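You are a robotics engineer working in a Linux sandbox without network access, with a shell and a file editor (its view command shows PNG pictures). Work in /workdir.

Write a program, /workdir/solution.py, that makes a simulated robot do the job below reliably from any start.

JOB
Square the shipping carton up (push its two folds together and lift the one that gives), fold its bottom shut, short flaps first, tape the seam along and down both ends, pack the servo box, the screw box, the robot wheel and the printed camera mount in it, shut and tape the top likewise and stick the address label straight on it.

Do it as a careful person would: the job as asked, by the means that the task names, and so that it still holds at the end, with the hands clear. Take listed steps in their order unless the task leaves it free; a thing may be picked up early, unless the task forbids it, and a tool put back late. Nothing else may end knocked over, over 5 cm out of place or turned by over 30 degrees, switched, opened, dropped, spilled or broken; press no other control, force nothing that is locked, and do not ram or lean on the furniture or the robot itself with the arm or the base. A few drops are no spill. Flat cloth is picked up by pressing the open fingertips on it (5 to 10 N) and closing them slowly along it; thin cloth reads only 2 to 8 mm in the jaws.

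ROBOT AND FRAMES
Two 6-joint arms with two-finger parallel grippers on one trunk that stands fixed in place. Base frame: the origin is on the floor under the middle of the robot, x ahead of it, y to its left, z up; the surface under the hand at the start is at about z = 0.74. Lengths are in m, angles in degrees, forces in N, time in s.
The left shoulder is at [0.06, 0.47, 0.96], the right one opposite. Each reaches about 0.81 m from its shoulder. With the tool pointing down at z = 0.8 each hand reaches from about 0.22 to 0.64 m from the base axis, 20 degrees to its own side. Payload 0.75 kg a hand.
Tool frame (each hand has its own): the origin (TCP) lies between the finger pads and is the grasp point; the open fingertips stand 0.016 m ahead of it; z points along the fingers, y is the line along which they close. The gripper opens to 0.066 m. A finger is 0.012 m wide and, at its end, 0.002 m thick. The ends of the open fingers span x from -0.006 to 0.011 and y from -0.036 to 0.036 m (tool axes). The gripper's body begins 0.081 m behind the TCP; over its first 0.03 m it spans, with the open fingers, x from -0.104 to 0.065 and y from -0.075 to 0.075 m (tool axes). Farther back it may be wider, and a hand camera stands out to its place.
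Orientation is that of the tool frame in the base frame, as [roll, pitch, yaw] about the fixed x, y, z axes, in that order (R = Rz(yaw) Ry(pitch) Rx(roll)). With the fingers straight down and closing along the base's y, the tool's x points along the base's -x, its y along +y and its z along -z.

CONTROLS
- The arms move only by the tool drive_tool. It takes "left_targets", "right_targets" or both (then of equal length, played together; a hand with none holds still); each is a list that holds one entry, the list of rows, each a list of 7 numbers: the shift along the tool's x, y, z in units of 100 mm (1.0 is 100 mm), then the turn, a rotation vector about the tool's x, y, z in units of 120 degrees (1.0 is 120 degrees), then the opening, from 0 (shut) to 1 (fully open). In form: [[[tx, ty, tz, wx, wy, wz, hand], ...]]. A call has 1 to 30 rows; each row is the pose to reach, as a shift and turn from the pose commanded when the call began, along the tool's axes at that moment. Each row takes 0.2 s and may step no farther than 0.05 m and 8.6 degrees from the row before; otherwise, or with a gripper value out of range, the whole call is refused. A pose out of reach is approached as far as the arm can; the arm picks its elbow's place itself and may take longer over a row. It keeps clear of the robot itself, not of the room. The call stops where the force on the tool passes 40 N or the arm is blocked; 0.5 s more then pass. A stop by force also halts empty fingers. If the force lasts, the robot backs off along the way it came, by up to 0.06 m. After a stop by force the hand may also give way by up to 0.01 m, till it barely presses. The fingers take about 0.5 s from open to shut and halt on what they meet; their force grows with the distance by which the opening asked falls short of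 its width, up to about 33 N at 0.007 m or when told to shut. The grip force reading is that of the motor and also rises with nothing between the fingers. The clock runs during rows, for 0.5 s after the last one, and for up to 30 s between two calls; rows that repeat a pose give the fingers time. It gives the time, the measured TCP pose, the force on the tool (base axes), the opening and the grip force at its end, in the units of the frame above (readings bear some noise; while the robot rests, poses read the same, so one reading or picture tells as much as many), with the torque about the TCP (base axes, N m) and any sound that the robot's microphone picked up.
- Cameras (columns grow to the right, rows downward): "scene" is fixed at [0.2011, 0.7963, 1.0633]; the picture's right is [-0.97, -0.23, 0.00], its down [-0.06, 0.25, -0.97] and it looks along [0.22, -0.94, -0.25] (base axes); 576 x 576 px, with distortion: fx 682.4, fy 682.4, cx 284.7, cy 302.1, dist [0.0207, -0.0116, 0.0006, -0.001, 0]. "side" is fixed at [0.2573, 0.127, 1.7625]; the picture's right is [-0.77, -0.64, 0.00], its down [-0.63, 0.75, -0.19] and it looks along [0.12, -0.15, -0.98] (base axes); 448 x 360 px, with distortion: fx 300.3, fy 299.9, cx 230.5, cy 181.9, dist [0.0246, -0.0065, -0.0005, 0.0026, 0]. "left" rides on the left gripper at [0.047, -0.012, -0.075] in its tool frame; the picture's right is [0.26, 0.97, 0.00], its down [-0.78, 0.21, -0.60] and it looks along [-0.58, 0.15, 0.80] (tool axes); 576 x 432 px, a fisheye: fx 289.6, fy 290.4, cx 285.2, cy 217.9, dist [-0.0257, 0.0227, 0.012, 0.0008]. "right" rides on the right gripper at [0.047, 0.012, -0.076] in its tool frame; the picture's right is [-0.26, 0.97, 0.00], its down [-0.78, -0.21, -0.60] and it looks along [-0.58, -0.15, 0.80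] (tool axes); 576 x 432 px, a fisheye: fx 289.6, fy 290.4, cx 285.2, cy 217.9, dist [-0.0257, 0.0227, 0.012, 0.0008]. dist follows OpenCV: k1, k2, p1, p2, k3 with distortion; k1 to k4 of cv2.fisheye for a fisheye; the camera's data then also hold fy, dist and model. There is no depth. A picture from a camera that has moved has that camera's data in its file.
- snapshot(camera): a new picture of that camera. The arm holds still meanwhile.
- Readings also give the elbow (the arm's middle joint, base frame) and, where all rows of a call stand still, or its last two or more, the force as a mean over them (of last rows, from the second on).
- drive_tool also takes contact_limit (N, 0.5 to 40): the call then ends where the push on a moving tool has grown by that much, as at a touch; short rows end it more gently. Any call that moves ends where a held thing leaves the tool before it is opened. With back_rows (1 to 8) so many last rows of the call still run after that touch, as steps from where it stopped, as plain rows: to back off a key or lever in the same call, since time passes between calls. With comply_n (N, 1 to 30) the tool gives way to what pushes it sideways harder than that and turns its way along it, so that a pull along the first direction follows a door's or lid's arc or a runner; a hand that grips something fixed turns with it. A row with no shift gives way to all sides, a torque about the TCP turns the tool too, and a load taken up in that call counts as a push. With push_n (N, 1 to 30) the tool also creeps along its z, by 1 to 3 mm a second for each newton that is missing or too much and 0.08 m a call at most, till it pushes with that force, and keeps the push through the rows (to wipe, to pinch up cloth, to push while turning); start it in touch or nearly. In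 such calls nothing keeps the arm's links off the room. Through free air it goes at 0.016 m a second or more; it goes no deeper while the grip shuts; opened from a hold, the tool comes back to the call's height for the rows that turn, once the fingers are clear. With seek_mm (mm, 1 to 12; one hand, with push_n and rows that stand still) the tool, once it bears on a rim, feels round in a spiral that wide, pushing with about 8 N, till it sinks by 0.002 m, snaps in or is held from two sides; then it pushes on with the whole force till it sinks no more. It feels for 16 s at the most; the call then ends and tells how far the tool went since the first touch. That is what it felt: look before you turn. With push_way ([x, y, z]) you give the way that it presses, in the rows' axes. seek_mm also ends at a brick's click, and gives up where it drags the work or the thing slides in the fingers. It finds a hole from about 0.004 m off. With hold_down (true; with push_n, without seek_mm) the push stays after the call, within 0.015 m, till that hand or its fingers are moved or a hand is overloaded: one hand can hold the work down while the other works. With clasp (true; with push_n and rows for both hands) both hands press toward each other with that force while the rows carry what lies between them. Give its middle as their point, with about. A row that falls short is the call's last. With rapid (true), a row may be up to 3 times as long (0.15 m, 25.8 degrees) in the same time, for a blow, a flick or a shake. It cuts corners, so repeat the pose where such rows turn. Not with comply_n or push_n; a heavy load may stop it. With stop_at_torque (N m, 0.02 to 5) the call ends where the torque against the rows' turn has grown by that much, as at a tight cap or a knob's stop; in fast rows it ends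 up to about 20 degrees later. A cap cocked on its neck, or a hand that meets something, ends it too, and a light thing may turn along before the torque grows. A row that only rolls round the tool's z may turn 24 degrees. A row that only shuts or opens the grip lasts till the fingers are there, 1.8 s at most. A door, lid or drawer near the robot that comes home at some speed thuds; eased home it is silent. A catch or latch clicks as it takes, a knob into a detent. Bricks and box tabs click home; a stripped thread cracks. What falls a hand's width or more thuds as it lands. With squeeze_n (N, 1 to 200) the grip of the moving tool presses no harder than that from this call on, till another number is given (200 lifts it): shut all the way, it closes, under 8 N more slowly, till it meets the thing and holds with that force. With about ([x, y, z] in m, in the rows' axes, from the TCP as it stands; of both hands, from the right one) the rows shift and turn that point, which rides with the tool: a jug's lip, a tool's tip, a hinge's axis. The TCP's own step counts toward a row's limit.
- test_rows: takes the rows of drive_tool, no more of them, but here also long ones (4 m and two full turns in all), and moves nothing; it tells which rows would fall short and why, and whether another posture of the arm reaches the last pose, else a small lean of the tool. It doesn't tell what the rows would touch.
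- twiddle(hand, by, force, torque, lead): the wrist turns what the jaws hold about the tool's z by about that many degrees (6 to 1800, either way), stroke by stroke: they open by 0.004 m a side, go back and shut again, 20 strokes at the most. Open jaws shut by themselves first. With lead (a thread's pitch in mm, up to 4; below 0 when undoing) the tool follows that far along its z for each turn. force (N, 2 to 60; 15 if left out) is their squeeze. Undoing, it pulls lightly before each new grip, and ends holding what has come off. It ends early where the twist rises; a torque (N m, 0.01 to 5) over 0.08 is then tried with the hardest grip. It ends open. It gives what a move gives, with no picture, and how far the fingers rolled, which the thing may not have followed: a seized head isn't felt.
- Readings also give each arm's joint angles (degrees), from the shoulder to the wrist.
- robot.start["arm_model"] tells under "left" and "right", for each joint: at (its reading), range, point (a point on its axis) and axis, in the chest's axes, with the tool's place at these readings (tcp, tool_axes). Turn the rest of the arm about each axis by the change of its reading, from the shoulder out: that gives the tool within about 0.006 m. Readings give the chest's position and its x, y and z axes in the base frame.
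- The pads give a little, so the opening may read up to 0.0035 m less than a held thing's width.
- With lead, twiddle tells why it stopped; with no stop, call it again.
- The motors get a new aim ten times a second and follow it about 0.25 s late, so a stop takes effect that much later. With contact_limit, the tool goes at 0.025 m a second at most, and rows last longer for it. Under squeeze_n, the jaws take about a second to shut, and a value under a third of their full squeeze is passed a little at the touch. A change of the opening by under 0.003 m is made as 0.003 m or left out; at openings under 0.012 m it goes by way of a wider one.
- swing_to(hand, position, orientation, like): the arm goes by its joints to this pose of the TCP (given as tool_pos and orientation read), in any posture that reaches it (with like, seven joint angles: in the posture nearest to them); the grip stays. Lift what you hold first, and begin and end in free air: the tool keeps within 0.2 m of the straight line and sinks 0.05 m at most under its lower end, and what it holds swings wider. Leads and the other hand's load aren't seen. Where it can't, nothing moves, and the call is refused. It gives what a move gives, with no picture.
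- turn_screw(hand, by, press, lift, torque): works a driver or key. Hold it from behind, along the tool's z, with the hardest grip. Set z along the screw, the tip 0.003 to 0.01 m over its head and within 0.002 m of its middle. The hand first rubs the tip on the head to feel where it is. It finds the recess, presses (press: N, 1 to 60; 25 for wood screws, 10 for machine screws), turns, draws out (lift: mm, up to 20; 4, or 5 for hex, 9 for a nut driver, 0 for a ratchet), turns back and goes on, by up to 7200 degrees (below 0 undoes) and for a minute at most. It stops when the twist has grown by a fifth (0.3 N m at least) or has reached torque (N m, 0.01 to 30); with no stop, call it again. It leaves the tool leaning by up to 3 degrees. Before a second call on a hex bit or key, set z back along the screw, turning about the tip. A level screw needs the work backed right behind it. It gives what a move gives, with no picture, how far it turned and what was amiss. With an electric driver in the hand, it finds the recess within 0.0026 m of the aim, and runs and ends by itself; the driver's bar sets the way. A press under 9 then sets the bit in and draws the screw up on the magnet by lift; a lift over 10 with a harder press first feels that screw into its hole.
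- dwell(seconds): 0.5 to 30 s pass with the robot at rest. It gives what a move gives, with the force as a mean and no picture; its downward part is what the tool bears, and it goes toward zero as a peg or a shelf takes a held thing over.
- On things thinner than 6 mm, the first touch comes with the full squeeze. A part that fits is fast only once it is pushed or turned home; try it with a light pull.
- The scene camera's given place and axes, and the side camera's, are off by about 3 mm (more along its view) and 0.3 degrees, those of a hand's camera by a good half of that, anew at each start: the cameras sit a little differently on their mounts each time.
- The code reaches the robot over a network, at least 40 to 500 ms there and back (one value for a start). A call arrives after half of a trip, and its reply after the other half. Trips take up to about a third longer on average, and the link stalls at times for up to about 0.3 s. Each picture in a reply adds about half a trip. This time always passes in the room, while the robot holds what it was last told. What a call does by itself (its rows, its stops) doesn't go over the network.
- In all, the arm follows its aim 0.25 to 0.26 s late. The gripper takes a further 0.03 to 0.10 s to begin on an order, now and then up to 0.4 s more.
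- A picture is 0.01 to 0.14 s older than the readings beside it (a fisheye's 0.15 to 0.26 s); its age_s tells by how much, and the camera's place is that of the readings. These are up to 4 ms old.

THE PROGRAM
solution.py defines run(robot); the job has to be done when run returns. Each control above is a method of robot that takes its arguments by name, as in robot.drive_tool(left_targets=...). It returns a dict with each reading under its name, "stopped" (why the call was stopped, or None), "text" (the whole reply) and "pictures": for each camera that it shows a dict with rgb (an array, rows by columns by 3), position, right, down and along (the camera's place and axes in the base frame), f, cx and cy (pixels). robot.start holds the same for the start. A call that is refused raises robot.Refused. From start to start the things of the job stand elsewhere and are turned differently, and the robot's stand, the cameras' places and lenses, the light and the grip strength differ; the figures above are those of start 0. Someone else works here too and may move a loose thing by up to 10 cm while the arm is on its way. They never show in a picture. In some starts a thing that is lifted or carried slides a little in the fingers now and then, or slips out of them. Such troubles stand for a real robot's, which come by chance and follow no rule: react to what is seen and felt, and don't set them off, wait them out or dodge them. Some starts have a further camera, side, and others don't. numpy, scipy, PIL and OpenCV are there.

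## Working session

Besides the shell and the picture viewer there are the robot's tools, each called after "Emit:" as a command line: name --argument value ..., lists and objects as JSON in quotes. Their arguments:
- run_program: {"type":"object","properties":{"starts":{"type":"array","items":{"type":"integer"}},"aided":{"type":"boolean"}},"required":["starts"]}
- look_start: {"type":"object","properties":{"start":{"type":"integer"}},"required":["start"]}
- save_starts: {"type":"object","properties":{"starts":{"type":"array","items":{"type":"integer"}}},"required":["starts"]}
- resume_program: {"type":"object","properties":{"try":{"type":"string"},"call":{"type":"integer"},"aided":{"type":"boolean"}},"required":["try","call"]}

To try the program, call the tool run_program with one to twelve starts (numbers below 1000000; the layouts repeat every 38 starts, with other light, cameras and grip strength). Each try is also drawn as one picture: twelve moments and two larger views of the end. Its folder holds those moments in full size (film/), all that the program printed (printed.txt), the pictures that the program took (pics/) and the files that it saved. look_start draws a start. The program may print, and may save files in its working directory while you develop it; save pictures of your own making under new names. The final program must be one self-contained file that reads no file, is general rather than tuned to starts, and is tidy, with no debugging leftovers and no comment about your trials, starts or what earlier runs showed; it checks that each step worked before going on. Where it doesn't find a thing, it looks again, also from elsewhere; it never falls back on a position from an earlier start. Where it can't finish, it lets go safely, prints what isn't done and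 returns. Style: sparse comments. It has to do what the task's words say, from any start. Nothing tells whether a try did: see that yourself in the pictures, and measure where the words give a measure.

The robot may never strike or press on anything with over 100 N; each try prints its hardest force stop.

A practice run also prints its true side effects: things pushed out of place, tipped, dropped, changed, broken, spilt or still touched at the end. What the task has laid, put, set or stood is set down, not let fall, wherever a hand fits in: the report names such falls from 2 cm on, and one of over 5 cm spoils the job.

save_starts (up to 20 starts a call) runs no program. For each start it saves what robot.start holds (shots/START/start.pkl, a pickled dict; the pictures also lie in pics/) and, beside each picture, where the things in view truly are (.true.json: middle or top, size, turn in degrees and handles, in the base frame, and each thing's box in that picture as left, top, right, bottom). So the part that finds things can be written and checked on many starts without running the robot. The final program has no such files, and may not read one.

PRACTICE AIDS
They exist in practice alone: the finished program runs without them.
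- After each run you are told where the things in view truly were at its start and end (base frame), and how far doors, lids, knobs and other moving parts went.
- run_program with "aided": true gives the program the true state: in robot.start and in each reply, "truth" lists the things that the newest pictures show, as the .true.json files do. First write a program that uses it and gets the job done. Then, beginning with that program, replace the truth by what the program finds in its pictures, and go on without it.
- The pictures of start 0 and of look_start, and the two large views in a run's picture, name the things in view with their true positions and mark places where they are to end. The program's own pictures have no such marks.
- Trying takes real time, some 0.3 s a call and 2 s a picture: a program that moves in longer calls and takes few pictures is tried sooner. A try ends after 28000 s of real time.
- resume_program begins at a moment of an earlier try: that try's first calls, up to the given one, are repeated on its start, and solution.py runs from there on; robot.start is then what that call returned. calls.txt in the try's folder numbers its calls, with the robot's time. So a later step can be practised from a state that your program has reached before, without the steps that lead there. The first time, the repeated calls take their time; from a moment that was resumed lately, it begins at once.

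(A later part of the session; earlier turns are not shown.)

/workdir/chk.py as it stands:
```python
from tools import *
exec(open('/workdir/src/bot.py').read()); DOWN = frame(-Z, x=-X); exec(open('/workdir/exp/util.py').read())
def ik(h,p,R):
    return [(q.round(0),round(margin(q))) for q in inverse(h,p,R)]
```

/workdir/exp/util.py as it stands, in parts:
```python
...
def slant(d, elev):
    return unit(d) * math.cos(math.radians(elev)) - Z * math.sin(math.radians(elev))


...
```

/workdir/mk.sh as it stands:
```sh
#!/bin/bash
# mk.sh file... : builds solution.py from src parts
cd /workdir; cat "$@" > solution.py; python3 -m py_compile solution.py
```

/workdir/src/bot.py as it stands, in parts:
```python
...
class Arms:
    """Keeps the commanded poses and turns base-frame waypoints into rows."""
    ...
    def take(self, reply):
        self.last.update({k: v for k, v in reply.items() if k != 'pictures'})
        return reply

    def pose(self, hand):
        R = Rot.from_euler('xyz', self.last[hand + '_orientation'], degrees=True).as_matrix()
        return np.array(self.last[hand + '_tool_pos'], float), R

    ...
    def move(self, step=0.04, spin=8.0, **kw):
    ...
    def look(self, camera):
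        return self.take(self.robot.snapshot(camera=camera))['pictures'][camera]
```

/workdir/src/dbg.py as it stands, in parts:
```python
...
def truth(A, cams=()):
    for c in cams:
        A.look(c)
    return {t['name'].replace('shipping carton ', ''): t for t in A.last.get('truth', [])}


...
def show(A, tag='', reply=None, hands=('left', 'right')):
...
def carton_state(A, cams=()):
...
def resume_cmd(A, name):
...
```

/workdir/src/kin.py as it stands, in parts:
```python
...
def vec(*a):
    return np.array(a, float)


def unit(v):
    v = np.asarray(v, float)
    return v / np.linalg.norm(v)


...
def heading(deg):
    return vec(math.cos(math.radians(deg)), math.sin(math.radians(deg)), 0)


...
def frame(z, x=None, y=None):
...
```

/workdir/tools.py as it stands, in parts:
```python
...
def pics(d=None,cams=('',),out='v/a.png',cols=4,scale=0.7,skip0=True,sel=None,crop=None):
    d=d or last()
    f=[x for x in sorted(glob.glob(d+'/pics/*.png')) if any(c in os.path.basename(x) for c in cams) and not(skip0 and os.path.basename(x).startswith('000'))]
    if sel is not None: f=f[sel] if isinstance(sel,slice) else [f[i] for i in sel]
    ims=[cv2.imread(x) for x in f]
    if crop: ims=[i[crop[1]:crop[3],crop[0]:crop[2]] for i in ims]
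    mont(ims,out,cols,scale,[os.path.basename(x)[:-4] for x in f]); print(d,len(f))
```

View /workdir/v/a.png

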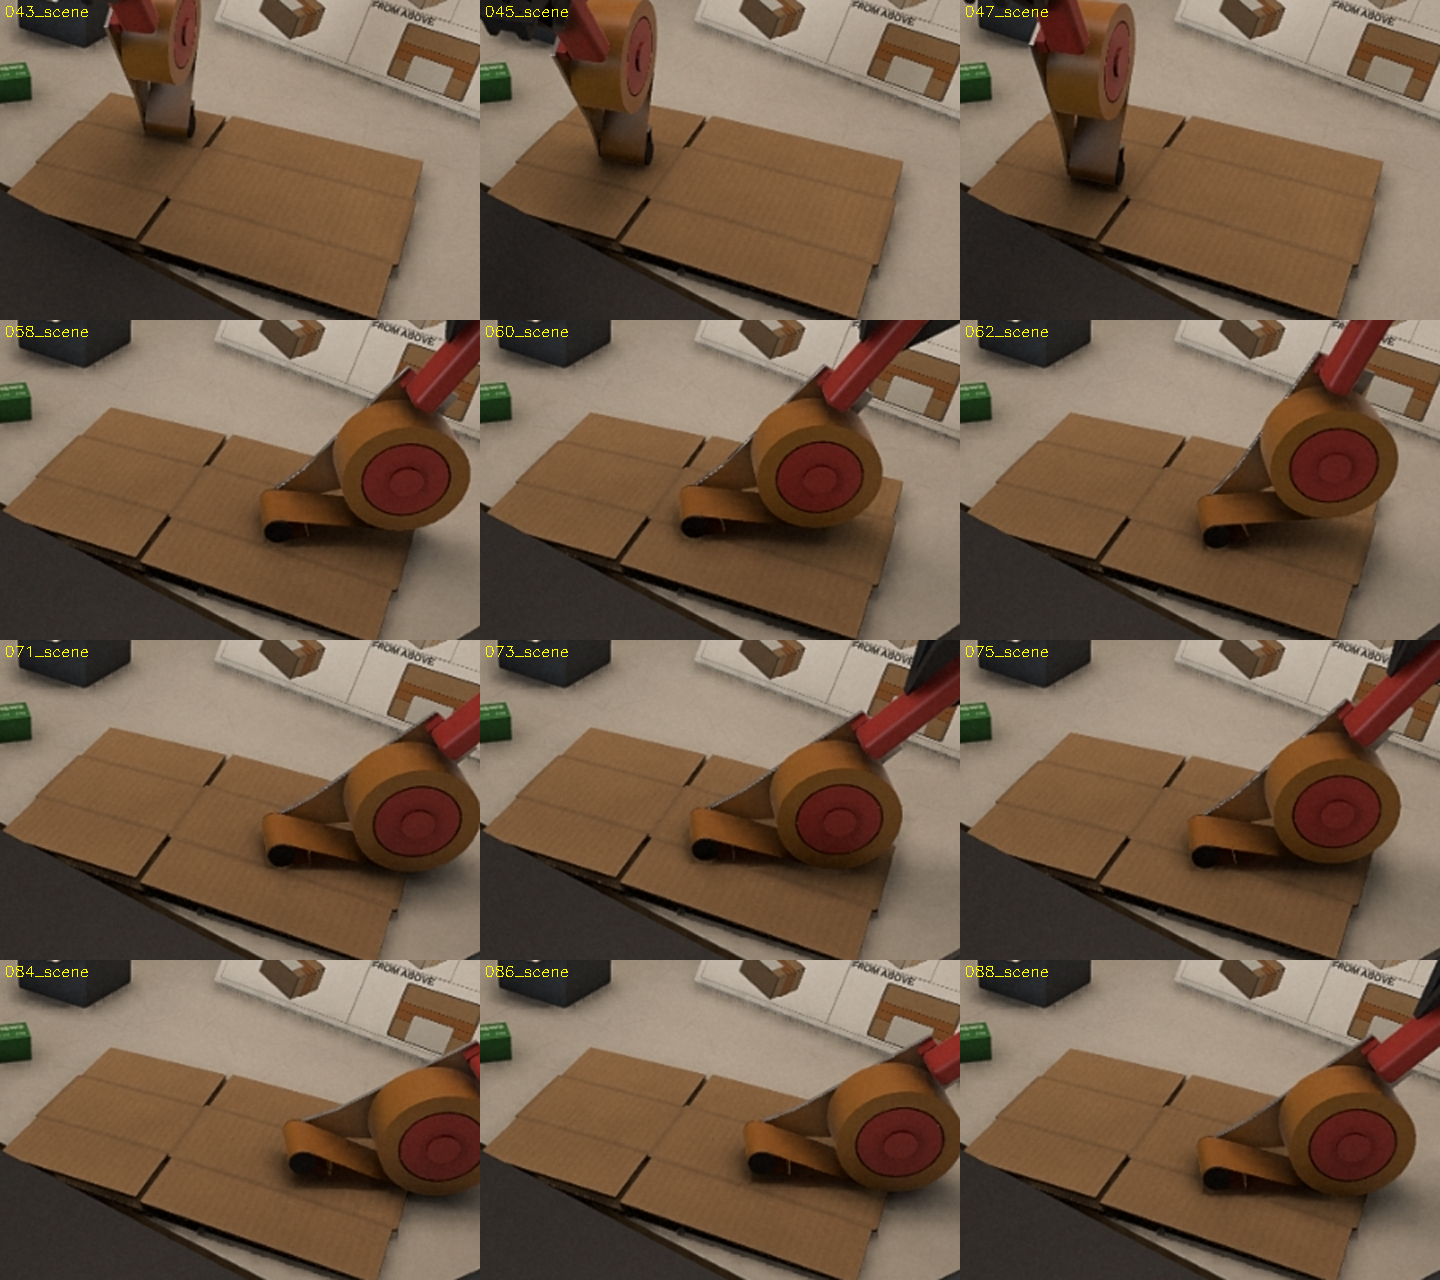

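```bash
cd /workdir
cat runs/007_start1/solution.py | sed -n '/^def run/,$p'; echo ------; cat runs/009_start1/solution.py | sed -n '/^def run/,$p'; cat runs/009_start1/printed.txt | cut -c1-200 | tail -40; cat runs/009_start1/calls.txt | tail -3;  cat runs/010_start1/solution.py | sed -n '/^def run/,$p' | head -20
```

```text
def run(robot):
    A = Arms(robot)
    T = truth(A)
    c = np.array(T['shipping carton']['centre']); c[2] = 0.74
    u = heading(T['shipping carton']['yaw']); w = np.cross(Z, u)
    A.move(left=[(None, None, 0)], right=[(None, None, 0)])
    RL = frame(slant(u, 55), x=-w)
    RR = frame(slant(-u, 80), x=-w)
    tipL = c - 0.120 * u; tipR = c + 0.275 * u
    pL = tipL - RL[:, 2] * 0.016; pR = tipR - RR[:, 2] * 0.016
    goto(A, 'left', pL + 0.06 * Z, RL, False); goto(A, 'right', pR + 0.06 * Z, RR, False)
    zl = touch_down(A, 'left', pL, RL); zr = touch_down(A, 'right', pR, RR)
    print('touch', zl - pL[2], zr - pR[2])
    pL[2] = zl + 0.003; pR[2] = zr + 0.004
    for d in (0.0, 0.01, 0.02, 0.025, 0.03, 0.035, 0.04, 0.045):
        r = A.move(left=[(pL + d * u,)], right=[(pR - d * u,)]); show(A, 'in %.3f' % d, r)
        carton_state(A)
    A.look('left'); A.look('right')
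    carton_state(A, ['scene'])
    for th in (3, 6, 10, 15, 20, 30):
        t = math.radians(th)
        p = pR - d * u + 0.15 * (math.cos(t) - 1) * u + 0.15 * math.sin(t) * Z
        r = A.move(right=[(p,)], step=0.01); show(A, 'th %d' % th, r)
        carton_state(A, ['scene'] if th % 30 == 0 else [])
------
def run(robot):
    A = Arms(robot)
    u = heading(-77); w = np.cross(Z, u)
    RL = frame(slant(u, 55), x=-w)
    RR = frame(slant(-u, 80), x=-w)
    A.cmd['left'] = (A.pose('left')[0] + vec(-10.2, -18, 2.8) / 1000, RL, 0)
    A.cmd['right'] = (A.pose('right')[0] + vec(-14.3, 40.6, 7.5) / 1000, RR, 0)
    p30 = A.pose('right')[0] + 0.007 * Z
    def off(th):
        t = math.radians(th)
        return 0.15 * (math.cos(t) - 1) * u + 0.15 * math.sin(t) * Z
    def arc(th, d):
        return p30 - off(29) + off(th) - d * u
    A.move(left=[(A.pose('left')[0] + 0.002 * Z,)], right=[(arc(35, 0.012),)], step=0.01); carton_state(A)
    for top in (55, 75, 90):
        r = A.move(right=[(arc(t, 0.008),) for t in range(max(35, top - 30), top + 1, 5)], step=0.02); show(A, 'th %d' % top, r, ['right'])
        carton_state(A, ['scene'])
        r = A.move(right=[(arc(t, 0.0),) for t in (top - 10, top - 20, top - 30, max(25, top - 40))], step=0.02)
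        carton_state(A)
        A.take(robot.dwell(seconds=3))
        carton_state(A)
    A.look('scene')
    carton [0.406, -0.054, 0.744] yaw -79.0 tilt 1 bbf=0 btf=0 bw=150 ftf=0 lbf=0 ltf=0 lw=30 rbf=-0 rw=30
[th 55] t=36.8
   r p=[ 0.4465 -0.253   0.8747] lag=[-4.4 14.2 11.1] dR=3.1 F=[ 2.  -3.2 -4.2] gap=0.0000 q=[25.3 23.6 94.1 10.2 62.2  9.9]
   stops so far: 1, the hardest at 40 N
    carton [0.408, -0.054, 0.742] yaw -78.0 tilt 0 bbf=0 btf=0 bw=128 lbf=0 ltf=0 lw=52 rbf=-0 rtf=-0 rw=52
    carton [0.408, -0.054, 0.742] yaw -78.0 tilt 0 bbf=0 bw=165 lbf=0 ltf=0 lw=15 rbf=-0 rtf=-0 rw=15
    carton [0.408, -0.054, 0.742] yaw -78.0 tilt 0 bbf=0 bw=165 lbf=0 ltf=0 lw=15 rbf=-0 rtf=-0 rw=15
[th 75] t=45.2
   r p=[ 0.4319 -0.1954  0.9041] lag=[-0.4  2.6  3.7] dR=1.6 F=[-4.6 -3.6 -2.3] gap=0.0000 q=[32.5 23.5 88.1  9.9 66.4 16.8]
   stops so far: 1, the hardest at 40 N
    carton [0.408, -0.054, 0.742] yaw -78.0 tilt 0 bbf=0 btf=0 bw=165 fbf=0 ftf=-0 lbf=0 ltf=0 lw=15 rbf=-0
    carton [0.408, -0.054, 0.742] yaw -78.0 tilt 0 bbf=0 btf=0 bw=165 fbf=0 ftf=-0 lbf=0 ltf=0 lw=15 rbf=-0
    carton [0.408, -0.054, 0.742] yaw -78.0 tilt 0 bbf=0 btf=0 bw=165 fbf=0 ftf=-0 lbf=0 ltf=0 lw=15 rbf=-0
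[th 90] t=53.9
   r p=[ 0.424  -0.1573  0.9129] lag=[-1.2  2.3 -0. ] dR=1.3 F=[-7.2 -5.8 -1.3] gap=0.0000 q=[37.  25.3 83.3  9.4 68.1 21.8]
   stops so far: 1, the hardest at 40 N
    carton [0.408, -0.054, 0.742] yaw -78.0 tilt 0 bbf=0 btf=0 bw=165 fbf=0 ftf=-0 lbf=0 ltf=0 lw=15 rbf=-0
    carton [0.408, -0.054, 0.742] yaw -78.0 tilt 0 bbf=0 btf=0 bw=165 fbf=0 ftf=-0 lbf=0 ltf=0 lw=15 rbf=-0
    carton [0.408, -0.054, 0.742] yaw -78.0 tilt 0 bbf=0 btf=0 bw=165 fbf=0 ftf=-0 lbf=0 ltf=0 lw=15 rbf=-0
50 56.3 s drive_tool
51 60.0 s dwell
52 60.1 s snapshot
def run(robot):
    A = Arms(robot)
    goto(A, 'right', vec(0.45, -0.42, 0.92), DOWN)
    T = truth(A, ['right'])
    g = np.array(T['red tape gun']['centre']); G = turn(Z, T['red tape gun']['yaw'])
    TR = frame(-Z, x=-X); Tp = vec(-0.048, -0.018, -0.005)
    p, R = g + G @ Tp, G @ TR
    A.move(right=[(p + 0.07 * Z, R, 0.7)])
    A.move(right=[(p + 0.003 * Z, R)], step=0.02)
    settle(A, right=(p, R)); show(A, 'at', None, ['right'])
    A.look('right')
    A.grip('right', 0); gun_state(A, Tp, TR, 'grip')
    A.move(right=[(p + 0.1 * Z, R)], step=0.015); gun_state(A, Tp, TR, 'lift')
    A.look('right'); A.look('scene')
    A.move(right=[(p + 0.2 * Z, R)], step=0.025)
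    d = heading(103)
    def tool(r, phi):
        G = gunR(d, phi)
        return r + G @ (Tp - ROLLER), G @ TR
    r0 = vec(0.44, -0.25, 0.764)
```

```bash
cd /workdir; cat runs/007_start1/printed.txt | cut -c1-170 | awk 'NR<8 || NR>36' | head -50; cat runs/007_start1/calls.txt | tail -3
```

```text
[swing] t=3.3
   l p=[0.3632 0.084  0.8113] lag=[-0.3 -1.1  1.8] dR=0.4 F=[ 1.8 -0.4  3.5] gap=0.0000 q=[ 44.5  27.5 110.7  58.7  21.5   5.4]
[swing] t=4.9
   r p=[ 0.453  -0.3143  0.8138] lag=[1.5 0.6 2. ] dR=0.7 F=[2.5 1.  2.9] gap=0.0000 q=[ 17.1  26.9 102.4  12.4  51.3  -3.6]
touch -0.0020064327086238842 0.0013430759518047175
[in 0.000] t=20.6
   l p=[0.3607 0.0859 0.751 ] lag=[ 2.2 -3.   3.1] dR=0.8 F=[-5.5  7.  11.1] gap=0.0000 q=[ 44.6  36.3 110.7  80.9  18.5 -17.7]
   r p=[ 0.4558 -0.3065  0.7612] lag=[-10.3  31.8  -0.1] dR=3.3 F=[ -4.6 -14.5   3.2] gap=0.0000 q=[ 18.4  34.  102.2  12.5  43.7   0.6]
   stops so far: 1, the hardest at 40 N
    carton [0.403, -0.051, 0.742] yaw -78.0 tilt 0 bbf=0 btf=0 bw=178 ftf=0 lbf=0 ltf=0 lw=2 rbf=-0
[in 0.045] t=27.0
   l p=[0.3817 0.0581 0.7525] lag=[ -8.6 -19.1   1.6] dR=1.3 F=[-14.5  25.6  18.8] gap=0.0000 q=[ 45.7  39.7 101.7  63.1  18.9   3. ]
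   r p=[ 0.458  -0.309   0.7616] lag=[-13.6  39.2  -0.5] dR=4.2 F=[ -4.5 -17.1   3. ] gap=0.0000 q=[ 18.1  34.1 102.   12.2  43.7   1.4]
   stops so far: 1, the hardest at 40 N
    carton [0.406, -0.053, 0.742] yaw -78.0 tilt 0 bbf=0 btf=0 bw=177 ftf=0 lbf=0 ltf=0 lw=3 rbf=-0
    carton [0.406, -0.054, 0.742] yaw -78.0 tilt 0 bbf=0 btf=0 bw=177 ftf=0 lbf=0 ltf=0 lw=3 rbf=-0
[th 3] t=28.5
   l p=[0.3822 0.0576 0.7525] lag=[ -9.1 -18.6   1.6] dR=1.3 F=[-12.4  23.3  17. ] gap=0.0000 q=[ 45.7  39.8 101.6  63.   18.9   3.1]
   r p=[ 0.4566 -0.3099  0.762 ] lag=[-12.3  40.3   7. ] dR=4.4 F=[  1.6 -15.3  -2.1] gap=0.0000 q=[ 18.1  34.1 101.9  12.1  44.4   1.7]
   stops so far: 1, the hardest at 40 N
    carton [0.405, -0.054, 0.742] yaw -78.0 tilt 0 bbf=0 btf=0 bw=177 ftf=0 lbf=0 ltf=0 lw=3 rbf=-0
[th 6] t=29.3
   l p=[0.3826 0.0574 0.7521] lag=[ -9.5 -18.4   2. ] dR=1.3 F=[-11.7  21.9  16.3] gap=0.0000 q=[ 45.7  39.8 101.5  63.   18.9   3.1]
   r p=[ 0.4553 -0.31    0.7668] lag=[-11.1  41.   10. ] dR=4.5 F=[  6.5 -12.7  -6.1] gap=0.0000 q=[ 18.1  33.4 101.9  12.   45.5   2. ]
   stops so far: 1, the hardest at 40 N
    carton [0.405, -0.054, 0.742] yaw -79.0 tilt 0 bbf=0 btf=0 bw=176 ftf=0 lbf=0 ltf=0 lw=4 rbf=-0
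[th 10] t=30.4
   l p=[0.3828 0.0572 0.7521] lag=[ -9.7 -18.2   2. ] dR=1.3 F=[-11.7  21.5  14.8] gap=0.0000 q=[ 45.7  39.8 101.5  63.   18.9   3.1]
   r p=[ 0.4543 -0.3089  0.7768] lag=[-10.4  41.3  10.3] dR=4.8 F=[  4.6 -12.9  -5. ] gap=0.0000 q=[ 18.2  32.1 101.9  11.7  46.9   2.8]
   stops so far: 1, the hardest at 40 N
    carton [0.405, -0.055, 0.742] yaw -79.0 tilt 0 bbf=0 btf=0 bw=172 ftf=0 lbf=0 ltf=0 lw=8 rbf=-0
[th 15] t=31.4
   l p=[0.3829 0.0571 0.7521] lag=[ -9.8 -18.1   2. ] dR=1.3 F=[-9.8 20.6 14.8] gap=0.0000 q=[ 45.7  39.8 101.4  63.   18.9   3.2]
   r p=[ 0.454  -0.3066  0.7898] lag=[-10.8  41.8  10.1] dR=4.7 F=[  1.9 -13.7  -4.2] gap=0.0000 q=[ 18.6  30.6 101.5  11.2  48.9   3.7]
   stops so far: 1, the hardest at 40 N
    carton [0.405, -0.055, 0.742] yaw -79.0 tilt 0 bbf=0 btf=0 bw=167 ftf=0 lbf=0 ltf=0 lw=13 rbf=-0
[th 20] t=32.5
   l p=[0.3831 0.0569 0.752 ] lag=[-10.  -17.9   2.1] dR=1.3 F=[-11.4  20.6  14.4] gap=0.0000 q=[ 45.7  39.9 101.4  63.   18.9   3.2]
   r p=[ 0.454  -0.3024  0.8031] lag=[-11.7  41.4   9.3] dR=4.8 F=[  2.5 -13.6  -3.4] gap=0.0000 q=[ 19.1  29.1 100.9  10.8  50.7   4.9]
   stops so far: 1, the hardest at 40 N
    carton [0.406, -0.055, 0.742] yaw -78.0 tilt 0 bbf=0 btf=0 bw=161 ftf=0 lbf=0 ltf=0 lw=19 rbf=-0
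[th 30] t=33.7
   l p=[0.3833 0.057  0.7513] lag=[-10.2 -18.    2.8] dR=1.4 F=[-8.4 17.1 12.1] gap=0.0000 q=[ 45.7  40.  101.3  62.8  18.9   3.5]
   r p=[ 0.4541 -0.2908  0.8286] lag=[-14.3  40.6   7.5] dR=4.3 F=[  2.4 -12.8  -0.2] gap=0.0000 q=[20.7 26.5 99.3 10.1 54.2  6.9]
   stops so far: 1, the hardest at 40 N
    carton [0.407, -0.055, 0.742] yaw -78.0 tilt 0 bbf=0 btf=0 bw=151 ftf=0 lbf=0 ltf=0 lw=29 rbf=-0 rw=29
36 32.5 s drive_tool
37 33.7 s drive_tool
38 33.9 s snapshot
```

```bash
cd /workdir; cat >> exp/util.py <<'EOF'


def tube(A):
    T = truth(A)
    c = T['shipping carton']
    u = heading(c['yaw']); p = np.array(c['centre']); p[2] = 0.743
    th = T['left wall']['now'] if 'left wall' in T else 180 - T['back wall']['now']
    return p, u, th


def corner(p, u, th, out=0.003):
    t = math.radians(th)
    return p + (0.105 + 0.15 * math.cos(t) + out) * u + (0.15 * math.sin(t) + out) * Z
EOF
cat > exp/e9.py <<'EOF'


def run(robot):
    A = Arms(robot)
    u = heading(-77); w = np.cross(Z, u)
    RL = frame(slant(u, 55), x=-w)
    RR = frame(slant(-u, 80), x=-w)
    A.cmd['left'] = (A.pose('left')[0] + vec(-10.2, -18, 2.8) / 1000, RL, 0)
    A.cmd['right'] = (A.pose('right')[0] + vec(-14.3, 40.6, 7.5) / 1000, RR, 0)
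    A.look('scene'); A.look('side')
    p, u, th = tube(A)
    rel = A.pose('right')[0] - corner(p, u, th); print('rel', rel @ u, rel @ w, rel[2])
    A.move(left=[(A.pose('left')[0] + 0.002 * Z + 0.005 * u,)], right=[(A.pose('right')[0] - 0.02 * u + 0.004 * Z,)], step=0.01); carton_state(A)
    def at(t, d):
        C = corner(p, u, t)
        return (C + rel - d * unit(C - (p - 0.105 * u)) + 0.006 * Z, RR)
    for t in (40, 50, 60, 70, 80):
        r = A.move(right=[at(t - 5, 0.02), at(t, 0.02)], step=0.01); show(A, 'th %d' % t, r)
        carton_state(A)
    A.look('scene')
    for t in (70, 60, 50, 40, 30):
        r = A.move(right=[at(t + 5, 0.005), at(t, 0.0)], step=0.01); print(t, end=''); carton_state(A)
    r = A.move(right=[at(30, -0.03)], step=0.01); carton_state(A)
    for k in range(3):
        A.take(robot.dwell(seconds=5)); carton_state(A)
    A.look('scene')
EOF
./mk.sh src/kin.py src/bot.py src/cam.py src/dbg.py exp/util.py exp/e9.py
```

```text
(no output)
```

Emit:
resume_program --try "007_start1" --call 38 --aided true

```text
start 1: the program ran to its end; ended at 69 s after 19 calls; force stops 0; side effects: order is still touched; picture: runs/017_start1/film.png
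truly, at the start (base frame, m): shipping carton middle [0.392, -0.043, 0.742], turned -77.0 degrees; servo box middle [0.318, 0.176, 0.754], turned -115.0 degrees; shipping carton inside top [0.349, -0.053, 0.818], turned -77.0 degrees; screw box middle [0.414, 0.184, 0.756], turned -37.0 degrees; robot wheel middle [0.418, 0.288, 0.751], turned 68.0 degrees; printed camera mount middle [0.33, 0.297, 0.757], turned 37.0 degrees; address label middle [0.592, 0.253, 0.815], turned -87.0 degrees; shipping carton left bottom flap middle [0.303, -0.032, 0.748], turned to 0.0 degrees (shut 90.0, open 0.0); shipping carton front bottom flap middle [0.305, -0.062, 0.742], turned to 0.0 degrees (shut 90.0, open 0.0); shipping carton left wall middle [0.385, -0.013, 0.748], turned to 2.0 degrees (shut 90.0, open 0.0); shipping carton back bottom flap middle [0.339, -0.208, 0.751], turned to 0.0 degrees (shut 90.0, open 0.0); shipping carton back wall middle [0.425, -0.189, 0.751], turned to 178.0 degrees (shut 90.0, open 0.0); shipping carton right bottom flap middle [0.349, -0.237, 0.744], turned to -0.0 degrees (shut 90.0, open 0.0); shipping carton left top flap middle [0.468, 0.005, 0.748], turned to 0.0 degrees (shut 90.0, open 0.0); shipping carton front top flap middle [0.479, -0.023, 0.742], turned to 0.0 degrees (shut 90.0, open 0.0); shipping carton back top flap middle [0.512, -0.169, 0.751], turned to 0.0 degrees (shut 90.0, open 0.0)
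truly, at the end (base frame, m): shipping carton middle [0.412, -0.056, 0.742], turned -79.0 degrees; servo box middle [0.318, 0.176, 0.754], turned -115.0 degrees; shipping carton inside top [0.368, -0.065, 0.818], turned -79.0 degrees; screw box middle [0.414, 0.184, 0.756], turned -37.0 degrees; robot wheel middle [0.418, 0.288, 0.751], turned 68.0 degrees; printed camera mount middle [0.33, 0.297, 0.757], turned 37.0 degrees; address label middle [0.592, 0.253, 0.815], turned -87.0 degrees; shipping carton left wall middle [0.404, -0.015, 0.783], turned to 30.4 degrees (shut 90.0, open 0.0); shipping carton right wall middle [0.445, -0.223, 0.78], turned to 30.4 degrees (shut 90.0, open 0.0); shipping carton left top flap middle [0.487, 0.001, 0.783], turned to 0.0 degrees (shut 90.0, open 0.0); shipping carton left bottom flap middle [0.32, -0.032, 0.783], turned to 0.0 degrees (shut 90.0, open 0.0); red tape gun middle [0.498, -0.405, 0.769], turned -5.0 degrees; shipping carton right bottom flap middle [0.362, -0.24, 0.78], turned to -0.0 degrees (shut 90.0, open 0.0); shipping carton back wall middle [0.437, -0.183, 0.821], turned to 149.6 degrees (shut 90.0, open 0.0); shipping carton right top flap middle [0.529, -0.206, 0.78], turned to -0.0 degrees (shut 90.0, open 0.0); shipping carton front top flap middle [0.499, -0.038, 0.742], turned to 0.1 degrees (shut 90.0, open 0.0)
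truly, parts that move: shipping carton left bottom flap turns from 90 (shut) to 0 (open) degrees: 0 at the start, 0 to 0 on the way, 0 at the end; shipping carton front bottom flap turns from 90 (shut) to 0 (open) degrees: 0 at the start, 0 to 0 on the way, 0 at the end; shipping carton left wall turns from 90 (shut) to 0 (open) degrees: 2 at the start, 2 to 85.4 on the way, 30.4 at the end; shipping carton back bottom flap turns from 90 (shut) to 0 (open) degrees: 0 at the start, 0 to 0 on the way, 0 at the end; shipping carton back wall turns from 90 (shut) to 0 (open) degrees: 178 at the start, 94.6 to 178 on the way, 149.6 at the end; shipping carton right bottom flap turns from 90 (shut) to 0 (open) degrees: -0 at the start, -0 to -0 on the way, -0 at the end; shipping carton left top flap turns from 90 (shut) to 0 (open) degrees: 0 at the start, 0 to 0 on the way, 0 at the end; shipping carton front top flap turns from 90 (shut) to 0 (open) degrees: 0 at the start, 0 to 0.1 on the way, 0.1 at the end
  19.7   1. ]
   r p=[ 0.4533 -0.264   0.8625] lag=[-10.2  25.1   6. ] dR=4.2 F=[ 1.7 -7.5 -0.9] gap=0.0000 q=[23.8 24.7 94.8 10.  60.1  9.6]
   stops so far: 1, the hardest at 40 N
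    carton [0.413, -0.052, 0.742] yaw -79.0 tilt 0 bbf=0 btf=0 bw=135 ftf=0 lbf=0 ltf=0 lw=45 rbf=-0 rw=45
[th 60] t=39.8
   l p=[0.387  0.0602 0.751 ] lag=[-2.7 -8.2  2.2] dR=1.4 F=[-1.6  5.   4.1] gap=0.0000 q=[ 44.8  40.2 101.2  63.8  19.7   1. ]
   r p=[ 0.4525 -0.2448  0.8789] lag=[-13.7  26.3   3.4] dR=4.3 F=[ -0.2 -10.    3.5] gap=0.0000 q=[26.1 24.1 92.3  9.5 62.3 12.8]
   stops so far: 1, the hardest at 40 N
    carton [0.414, -0.052, 0.742] yaw -78.0 tilt 0 bbf=0 btf=0 bw=125 ftf=0 lbf=0 ltf=0 lw=55 rbf=-0 rw=55
[th 70] t=41.3
   l p=[0.387  0.0603 0.7509] lag=[-2.7 -8.3  2.3] dR=1.4 F=[-3.3  5.2  3.9] gap=0.0000 q=[ 44.8  40.2 101.2  63.8  19.7   1. ]
   r p=[ 0.4483 -0.2157  0.8963] lag=[-14.3  19.8  -4.2] dR=3.5 F=[-4.1 -9.5  9.6] gap=0.0000 q=[29.6 24.  88.9  9.3 64.5 16. ]
   stops so far: 1, the hardest at 40 N
    carton [0.415, -0.052, 0.742] yaw -77.0 tilt 0 bbf=0 btf=0 bw=112 ftf=0 lbf=0 ltf=0 lw=68 rbf=-0 rw=68
[th 80] t=42.7
   l p=[0.3871 0.0598 0.7513] lag=[-2.8 -7.8  1.9] dR=1.4 F=[-3.6  5.   5.2] gap=0.0000 q=[ 44.8  40.2 101.1  64.   19.7   1. ]
   r p=[ 0.4352 -0.1806  0.8989] lag=[-6.3  8.8 -1.1] dR=2.1 F=[-5.6 -6.4  1.2] gap=0.0000 q=[34.1 25.3 86.2  9.3 65.5 19.3]
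   stops so far: 1, the hardest at 40 N
    carton [0.414, -0.054, 0.743] yaw -78.0 tilt 1 bbf=0 btf=0 bw=95 ftf=0 lbf=0 ltf=0 lw=85 rbf=-0 rw=85
70    carton [0.412, -0.054, 0.745] yaw -79.0 tilt 1 bbf=0 bw=110 ftf=0 lbf=0 ltf=0 lw=70 rbf=-0 rtf=-0 rw=70
60    carton [0.412, -0.054, 0.746] yaw -79.0 tilt 2 bbf=0 bw=120 ftf=0 lbf=0 ltf=0 lw=60 rbf=-0 rtf=-0 rw=60
50    carton [0.412, -0.054, 0.742] yaw -79.0 tilt 0 bbf=0 btf=0 bw=131 lbf=0 ltf=0 lw=49 rbf=-0 rtf=-0 rw=49
40    carton [0.412, -0.055, 0.742] yaw -79.0 tilt 0 bbf=0 btf=0 bw=146 lbf=0 ltf=0 lw=34 rbf=-0 rtf=-0 rw=34
30    carton [0.412, -0.055, 0.742] yaw -79.0 tilt 0 bbf=0 btf=0 bw=150 lbf=0 ltf=0 lw=30 rbf=-0 rtf=-0 rw=30
    carton [0.412, -0.055, 0.742] yaw -79.0 tilt 0 bw=150 ftf=0 lbf=0 ltf=0 lw=30 rbf=-0 rtf=-0 rw=30
    carton [0.412, -0.056, 0.742] yaw -79.0 tilt 0 bw=150 ftf=0 lbf=0 ltf=0 lw=30 rbf=-0 rtf=-0 rw=30
    carton [0.412, -0.056, 0.742] yaw -79.0 tilt 0 bw=150 ftf=0 lbf=0 ltf=0 lw=30 rbf=-0 rtf=-0 rw=30
    carton [0.412, -0.056, 0.742] yaw -79.0 tilt 0 bw=150 ftf=0 lbf=0 ltf=0 lw=30 rbf=-0 rtf=-0 rw=30
```

```bash
cd /workdir; cat $(ls -d runs/* | tail -1)/printed.txt | cut -c1-150 | grep -v "stops so" | head -22
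```

```text
rel 0.0016908609794161365 -0.00294230825422124 0.008736465984479969
    carton [0.409, -0.053, 0.742] yaw -78.0 tilt 0 bbf=0 btf=0 bw=150 ftf=0 lbf=0 ltf=0 lw=30 rbf=-0 rw=30
[th 40] t=37.0
   l p=[0.387  0.06   0.7512] lag=[-2.7 -8.   2. ] dR=1.4 F=[-2.6  5.6  2.2] gap=0.0000 q=[ 44.8  40.2 101.1  63.8  19.7   1.1]
   r p=[ 0.4542 -0.2804  0.8421] lag=[-7.3 23.8  9.3] dR=4.1 F=[ 1.7 -7.5 -2.7] gap=0.0000 q=[21.7 25.9 97.3 10.5 57.1  6.6]
    carton [0.41, -0.052, 0.742] yaw -79.0 tilt 0 bbf=0 btf=0 bw=145 ftf=0 lbf=0 ltf=0 lw=35 rbf=-0 rw=35
[th 50] t=38.4
   l p=[0.387  0.0601 0.7511] lag=[-2.7 -8.1  2.1] dR=1.4 F=[-2.9  5.4  3.5] gap=0.0000 q=[ 44.8  40.2 101.2  63.8  19.7   1. ]
   r p=[ 0.4533 -0.264   0.8625] lag=[-10.2  25.1   6. ] dR=4.2 F=[ 1.7 -7.5 -0.9] gap=0.0000 q=[23.8 24.7 94.8 10.  60.1  9.6]
    carton [0.413, -0.052, 0.742] yaw -79.0 tilt 0 bbf=0 btf=0 bw=135 ftf=0 lbf=0 ltf=0 lw=45 rbf=-0 rw=45
[th 60] t=39.8
   l p=[0.387  0.0602 0.751 ] lag=[-2.7 -8.2  2.2] dR=1.4 F=[-1.6  5.   4.1] gap=0.0000 q=[ 44.8  40.2 101.2  63.8  19.7   1. ]
   r p=[ 0.4525 -0.2448  0.8789] lag=[-13.7  26.3   3.4] dR=4.3 F=[ -0.2 -10.    3.5] gap=0.0000 q=[26.1 24.1 92.3  9.5 62.3 12.8]
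    carton [0.414, -0.052, 0.742] yaw -78.0 tilt 0 bbf=0 btf=0 bw=125 ftf=0 lbf=0 ltf=0 lw=55 rbf=-0 rw=55
[th 70] t=41.3
   l p=[0.387  0.0603 0.7509] lag=[-2.7 -8.3  2.3] dR=1.4 F=[-3.3  5.2  3.9] gap=0.0000 q=[ 44.8  40.2 101.2  63.8  19.7   1. ]
   r p=[ 0.4483 -0.2157  0.8963] lag=[-14.3  19.8  -4.2] dR=3.5 F=[-4.1 -9.5  9.6] gap=0.0000 q=[29.6 24.  88.9  9.3 64.5 16. ]
    carton [0.415, -0.052, 0.742] yaw -77.0 tilt 0 bbf=0 btf=0 bw=112 ftf=0 lbf=0 ltf=0 lw=68 rbf=-0 rw=68
[th 80] t=42.7
   l p=[0.3871 0.0598 0.7513] lag=[-2.8 -7.8  1.9] dR=1.4 F=[-3.6  5.   5.2] gap=0.0000 q=[ 44.8  40.2 101.1  64.   19.7   1. ]
   r p=[ 0.4352 -0.1806  0.8989] lag=[-6.3  8.8 -1.1] dR=2.1 F=[-5.6 -6.4  1.2] gap=0.0000 q=[34.1 25.3 86.2  9.3 65.5 19.3]
    carton [0.414, -0.054, 0.743] yaw -78.0 tilt 1 bbf=0 btf=0 bw=95 ftf=0 lbf=0 ltf=0 lw=85 rbf=-0 rw=85
```

```bash
cd /workdir; tail -21 runs/017_start1/calls.txt | tr '\n' ';'; cat > exp/e9.py <<'EOF'


def run(robot):
    A = Arms(robot)
    resume_cmd(A, '017_start1')
    RR = A.cmd['right'][1]
    A.look('scene')
    p, u, th = tube(A)
    rel = A.pose('right')[0] - corner(p, u, th); print('rel', rel @ u, rel[2])
    def at(t, d):
        C = corner(p, u, t)
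        return (C + rel - d * unit(C - (p - 0.105 * u)) + 0.006 * Z, RR)
    for k in range(2):
        A.take(robot.dwell(seconds=20)); carton_state(A)
    for t in (70, 60, 50, 40, 30):
        r = A.move(right=[at(t + 5, 0.005), at(t, 0.0)], step=0.01); print(t, end=''); carton_state(A)
    r = A.move(right=[at(30, -0.03)], step=0.01); carton_state(A)
    for k in range(2):
        A.take(robot.dwell(seconds=10)); carton_state(A)
    A.look('scene')
EOF
./mk.sh src/kin.py src/bot.py src/cam.py src/dbg.py exp/util.py exp/e9.py
```

```text
37 33.7 s drive_tool;38 33.9 s snapshot;39 34.1 s snapshot;40 34.2 s snapshot;41 35.5 s drive_tool;42 37.0 s drive_tool;43 38.4 s drive_tool;44 39.8 s drive_tool;45 41.3 s drive_tool;46 42.7 s drive_tool;47 42.8 s snapshot;48 44.5 s drive_tool;49 46.0 s drive_tool;50 47.4 s drive_tool;51 48.9 s drive_tool;52 50.3 s drive_tool;53 51.5 s drive_tool;54 57.2 s dwell;55 62.8 s dwell;56 68.4 s dwell;57 68.6 s snapshot;
```

Emit:
resume_program --try "017_start1" --call 47 --aided true

```text
start 1: the program ran to its end; ended at 115 s after 12 calls; force stops 0; side effects: order left is still touched; picture: runs/018_start1/film.png
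truly, at the start (base frame, m): shipping carton middle [0.392, -0.043, 0.742], turned -77.0 degrees; servo box middle [0.318, 0.176, 0.754], turned -115.0 degrees; shipping carton inside top [0.349, -0.053, 0.818], turned -77.0 degrees; screw box middle [0.414, 0.184, 0.756], turned -37.0 degrees; robot wheel middle [0.418, 0.288, 0.751], turned 68.0 degrees; printed camera mount middle [0.33, 0.297, 0.757], turned 37.0 degrees; address label middle [0.592, 0.253, 0.815], turned -87.0 degrees; shipping carton left bottom flap middle [0.303, -0.032, 0.748], turned to 0.0 degrees (shut 90.0, open 0.0); shipping carton front bottom flap middle [0.305, -0.062, 0.742], turned to 0.0 degrees (shut 90.0, open 0.0); shipping carton left wall middle [0.385, -0.013, 0.748], turned to 2.0 degrees (shut 90.0, open 0.0); shipping carton back bottom flap middle [0.339, -0.208, 0.751], turned to 0.0 degrees (shut 90.0, open 0.0); shipping carton back wall middle [0.425, -0.189, 0.751], turned to 178.0 degrees (shut 90.0, open 0.0); shipping carton right bottom flap middle [0.349, -0.237, 0.744], turned to -0.0 degrees (shut 90.0, open 0.0); shipping carton left top flap middle [0.468, 0.005, 0.748], turned to 0.0 degrees (shut 90.0, open 0.0); shipping carton front top flap middle [0.479, -0.023, 0.742], turned to 0.0 degrees (shut 90.0, open 0.0); shipping carton back top flap middle [0.512, -0.169, 0.751], turned to 0.0 degrees (shut 90.0, open 0.0)
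truly, at the end (base frame, m): shipping carton middle [0.413, -0.056, 0.742], turned -78.0 degrees; servo box middle [0.318, 0.176, 0.754], turned -115.0 degrees; shipping carton inside top [0.37, -0.065, 0.818], turned -78.0 degrees; screw box middle [0.414, 0.184, 0.756], turned -37.0 degrees; robot wheel middle [0.418, 0.288, 0.751], turned 68.0 degrees; printed camera mount middle [0.33, 0.297, 0.757], turned 37.0 degrees; address label middle [0.592, 0.253, 0.815], turned -87.0 degrees; shipping carton left wall middle [0.403, -0.009, 0.793], turned to 39.1 degrees (shut 90.0, open 0.0); shipping carton left top flap middle [0.486, 0.009, 0.793], turned to 0.0 degrees (shut 90.0, open 0.0); shipping carton left bottom flap middle [0.32, -0.027, 0.793], turned to 0.0 degrees (shut 90.0, open 0.0); shipping carton right wall middle [0.448, -0.217, 0.79], turned to 39.1 degrees (shut 90.0, open 0.0); red tape gun middle [0.498, -0.405, 0.769], turned -5.0 degrees; shipping carton right bottom flap middle [0.365, -0.234, 0.789], turned to -0.0 degrees (shut 90.0, open 0.0); shipping carton front top flap middle [0.5, -0.037, 0.742], turned to 0.1 degrees (shut 90.0, open 0.0); shipping carton front bottom flap middle [0.326, -0.074, 0.742], turned to 0.0 degrees (shut 90.0, open 0.0); shipping carton right top flap middle [0.531, -0.199, 0.789], turned to -0.0 degrees (shut 90.0, open 0.0)
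truly, parts that move: shipping carton left bottom flap turns from 90 (shut) to 0 (open) degrees: 0 at the start, 0 to 0 on the way, 0 at the end; shipping carton front bottom flap turns from 90 (shut) to 0 (open) degrees: 0 at the start, 0 to 0 on the way, 0 at the end; shipping carton left wall turns from 90 (shut) to 0 (open) degrees: 2 at the start, 2 to 86.3 on the way, 39.1 at the end; shipping carton back bottom flap turns from 90 (shut) to 0 (open) degrees: 0 at the start, 0 to 0 on the way, 0 at the end; shipping carton back wall turns from 90 (shut) to 0 (open) degrees: 178 at the start, 93.7 to 178 on the way, 140.8 at the end; shipping carton right bottom flap turns from 90 (shut) to 0 (open) degrees: -0 at the start, -0 to -0 on the way, -0 at the end; shipping carton left top flap turns from 90 (shut) to 0 (open) degrees: 0 at the start, 0 to 0 on the way, 0 at the end; shipping carton front top flap turns from 90 (shut) to 0 (open) degrees: 0 at the start, 0 to 0.1 on the way, 0.1 at the end
rel 0.008329981378062644 0.0032831682315630495
    carton [0.414, -0.054, 0.743] yaw -78.0 tilt 1 bbf=0 bw=94 ftf=0 lbf=0 ltf=0 lw=86 rbf=-0 rtf=-0 rw=86
    carton [0.414, -0.054, 0.743] yaw -78.0 tilt 1 bbf=0 bw=94 ftf=0 lbf=0 ltf=0 lw=86 rbf=-0 rtf=-0 rw=86
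70    carton [0.414, -0.054, 0.744] yaw -78.0 tilt 0 bbf=0 bw=112 ftf=0 lbf=0 ltf=0 lw=68 rbf=-0 rtf=-0 rw=68
60    carton [0.414, -0.054, 0.742] yaw -78.0 tilt 0 bbf=0 btf=0 bw=122 lbf=0 ltf=0 lw=58 rbf=-0 rtf=-0 rw=58
50    carton [0.413, -0.055, 0.742] yaw -78.0 tilt 0 bbf=0 btf=0 bw=133 lbf=0 ltf=0 lw=47 rbf=-0 rtf=-0 rw=47
40    carton [0.413, -0.055, 0.742] yaw -78.0 tilt 0 bbf=0 bw=141 ftf=0 lbf=0 ltf=0 lw=39 rbf=-0 rtf=-0 rw=39
30    carton [0.413, -0.055, 0.742] yaw -78.0 tilt 0 bw=141 ftf=0 lbf=0 ltf=0 lw=39 rbf=-0 rtf=-0 rw=39
    carton [0.413, -0.055, 0.742] yaw -78.0 tilt 0 fbf=0 ftf=0 lbf=0 ltf=0 lw=39 rbf=-0 rtf=-0 rw=39
    carton [0.413, -0.056, 0.742] yaw -78.0 tilt 0 fbf=0 ftf=0 lbf=0 ltf=0 lw=39 rbf=-0 rtf=-0 rw=39
    carton [0.413, -0.056, 0.742] yaw -78.0 tilt 0 fbf=0 ftf=0 lbf=0 ltf=0 lw=39 rbf=-0 rtf=-0 rw=39
```

```bash
cd /workdir; python3 -c "
from tools import *
pics(cams=('scene',),cols=3,scale=1.0)
"
```

```text
/workdir/runs/018_start1 3
```

View /workdir/v/a.png

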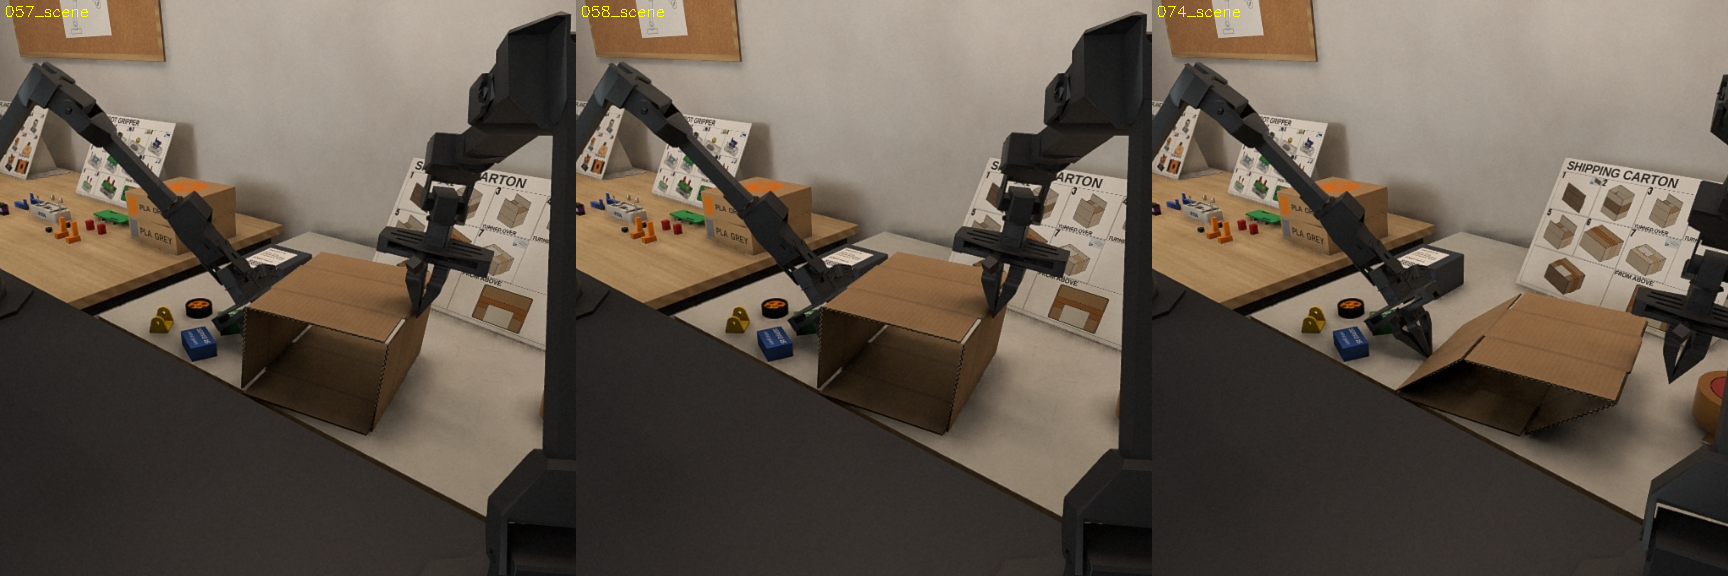

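```bash
cd /workdir; sed -i 's/for k in range(2):\n        A.take(robot.dwell(seconds=20))/XX/' exp/e9.py; python3 - <<'EOF'
s=open('exp/e9.py').read()
s=s.replace("""    for k in range(2):
        A.take(robot.dwell(seconds=20)); carton_state(A)""","""    for k in range(5):
        A.take(robot.dwell(seconds=30))""").replace("for t in (70, 60, 50, 40, 30):","for t in (70, 60, 50, 40):").replace("at(30, -0.03)","at(40, -0.03)")
open('exp/e9.py','w').write(s)
EOF
./mk.sh src/kin.py src/bot.py src/cam.py src/dbg.py exp/util.py exp/e9.py
```

```text
(no output)
```

Emit:
resume_program --try "017_start1" --call 47 --aided true

```text
start 1: the program ran to its end; ended at 225 s after 14 calls; force stops 0; side effects: order left is still touched; picture: runs/019_start1/film.png
truly, at the start (base frame, m): shipping carton middle [0.392, -0.043, 0.742], turned -77.0 degrees; servo box middle [0.318, 0.176, 0.754], turned -115.0 degrees; shipping carton inside top [0.349, -0.053, 0.818], turned -77.0 degrees; screw box middle [0.414, 0.184, 0.756], turned -37.0 degrees; robot wheel middle [0.418, 0.288, 0.751], turned 68.0 degrees; printed camera mount middle [0.33, 0.297, 0.757], turned 37.0 degrees; address label middle [0.592, 0.253, 0.815], turned -87.0 degrees; shipping carton left bottom flap middle [0.303, -0.032, 0.748], turned to 0.0 degrees (shut 90.0, open 0.0); shipping carton front bottom flap middle [0.305, -0.062, 0.742], turned to 0.0 degrees (shut 90.0, open 0.0); shipping carton left wall middle [0.385, -0.013, 0.748], turned to 2.0 degrees (shut 90.0, open 0.0); shipping carton back bottom flap middle [0.339, -0.208, 0.751], turned to 0.0 degrees (shut 90.0, open 0.0); shipping carton back wall middle [0.425, -0.189, 0.751], turned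 to 178.0 degrees (shut 90.0, open 0.0); shipping carton right bottom flap middle [0.349, -0.237, 0.744], turned to -0.0 degrees (shut 90.0, open 0.0); shipping carton left top flap middle [0.468, 0.005, 0.748], turned to 0.0 degrees (shut 90.0, open 0.0); shipping carton front top flap middle [0.479, -0.023, 0.742], turned to 0.0 degrees (shut 90.0, open 0.0); shipping carton back top flap middle [0.512, -0.169, 0.751], turned to 0.0 degrees (shut 90.0, open 0.0)
truly, at the end (base frame, m): shipping carton middle [0.413, -0.056, 0.742], turned -78.0 degrees; servo box middle [0.318, 0.176, 0.754], turned -115.0 degrees; shipping carton inside top [0.37, -0.065, 0.818], turned -78.0 degrees; screw box middle [0.414, 0.184, 0.756], turned -37.0 degrees; robot wheel middle [0.418, 0.288, 0.751], turned 68.0 degrees; printed camera mount middle [0.33, 0.297, 0.757], turned 37.0 degrees; address label middle [0.592, 0.253, 0.815], turned -87.0 degrees; shipping carton left wall middle [0.403, -0.009, 0.793], turned to 39.1 degrees (shut 90.0, open 0.0); shipping carton left top flap middle [0.486, 0.009, 0.793], turned to 0.0 degrees (shut 90.0, open 0.0); shipping carton right wall middle [0.448, -0.217, 0.79], turned to 39.1 degrees (shut 90.0, open 0.0); shipping carton left bottom flap middle [0.32, -0.027, 0.793], turned to 0.0 degrees (shut 90.0, open 0.0); shipping carton right bottom flap middle [0.365, -0.234, 0.789], turned to -0.0 degrees (shut 90.0, open 0.0); red tape gun middle [0.498, -0.405, 0.769], turned -5.0 degrees; shipping carton back wall middle [0.438, -0.169, 0.84], turned to 140.9 degrees (shut 90.0, open 0.0); shipping carton front top flap middle [0.5, -0.037, 0.742], turned to 0.1 degrees (shut 90.0, open 0.0); shipping carton right top flap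 middle [0.531, -0.198, 0.789], turned to -0.0 degrees (shut 90.0, open 0.0)
truly, parts that move: shipping carton left bottom flap turns from 90 (shut) to 0 (open) degrees: 0 at the start, 0 to 0 on the way, 0 at the end; shipping carton front bottom flap turns from 90 (shut) to 0 (open) degrees: 0 at the start, 0 to 0 on the way, 0 at the end; shipping carton left wall turns from 90 (shut) to 0 (open) degrees: 2 at the start, 2 to 86.3 on the way, 39.1 at the end; shipping carton back bottom flap turns from 90 (shut) to 0 (open) degrees: 0 at the start, 0 to 0 on the way, 0 at the end; shipping carton back wall turns from 90 (shut) to 0 (open) degrees: 178 at the start, 93.7 to 178 on the way, 140.9 at the end; shipping carton right bottom flap turns from 90 (shut) to 0 (open) degrees: -0 at the start, -0 to -0 on the way, -0 at the end; shipping carton left top flap turns from 90 (shut) to 0 (open) degrees: 0 at the start, 0 to 0 on the way, 0 at the end; shipping carton front top flap turns from 90 (shut) to 0 (open) degrees: 0 at the start, 0 to 0.1 on the way, 0.1 at the end
rel 0.008329981378062644 0.0032831682315630495
70    carton [0.414, -0.054, 0.744] yaw -78.0 tilt 0 bbf=0 bw=112 ftf=0 lbf=0 ltf=0 lw=68 rbf=-0 rtf=-0 rw=68
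60    carton [0.414, -0.054, 0.742] yaw -78.0 tilt 0 bbf=0 btf=0 bw=122 lbf=0 ltf=0 lw=58 rbf=-0 rtf=-0 rw=58
50    carton [0.413, -0.055, 0.742] yaw -78.0 tilt 0 bbf=0 btf=0 bw=133 lbf=0 ltf=0 lw=47 rbf=-0 rtf=-0 rw=47
40    carton [0.413, -0.055, 0.742] yaw -78.0 tilt 0 bbf=0 bw=141 ftf=0 lbf=0 ltf=0 lw=39 rbf=-0 rtf=-0 rw=39
    carton [0.413, -0.055, 0.742] yaw -78.0 tilt 0 bw=141 ftf=0 lbf=0 ltf=0 lw=39 rbf=-0 rtf=-0 rw=39
    carton [0.413, -0.056, 0.742] yaw -78.0 tilt 0 bw=141 ftf=0 lbf=0 ltf=0 lw=39 rbf=-0 rtf=-0 rw=39
    carton [0.413, -0.056, 0.742] yaw -78.0 tilt 0 bw=141 ftf=0 lbf=0 ltf=0 lw=39 rbf=-0 rtf=-0 rw=39
```

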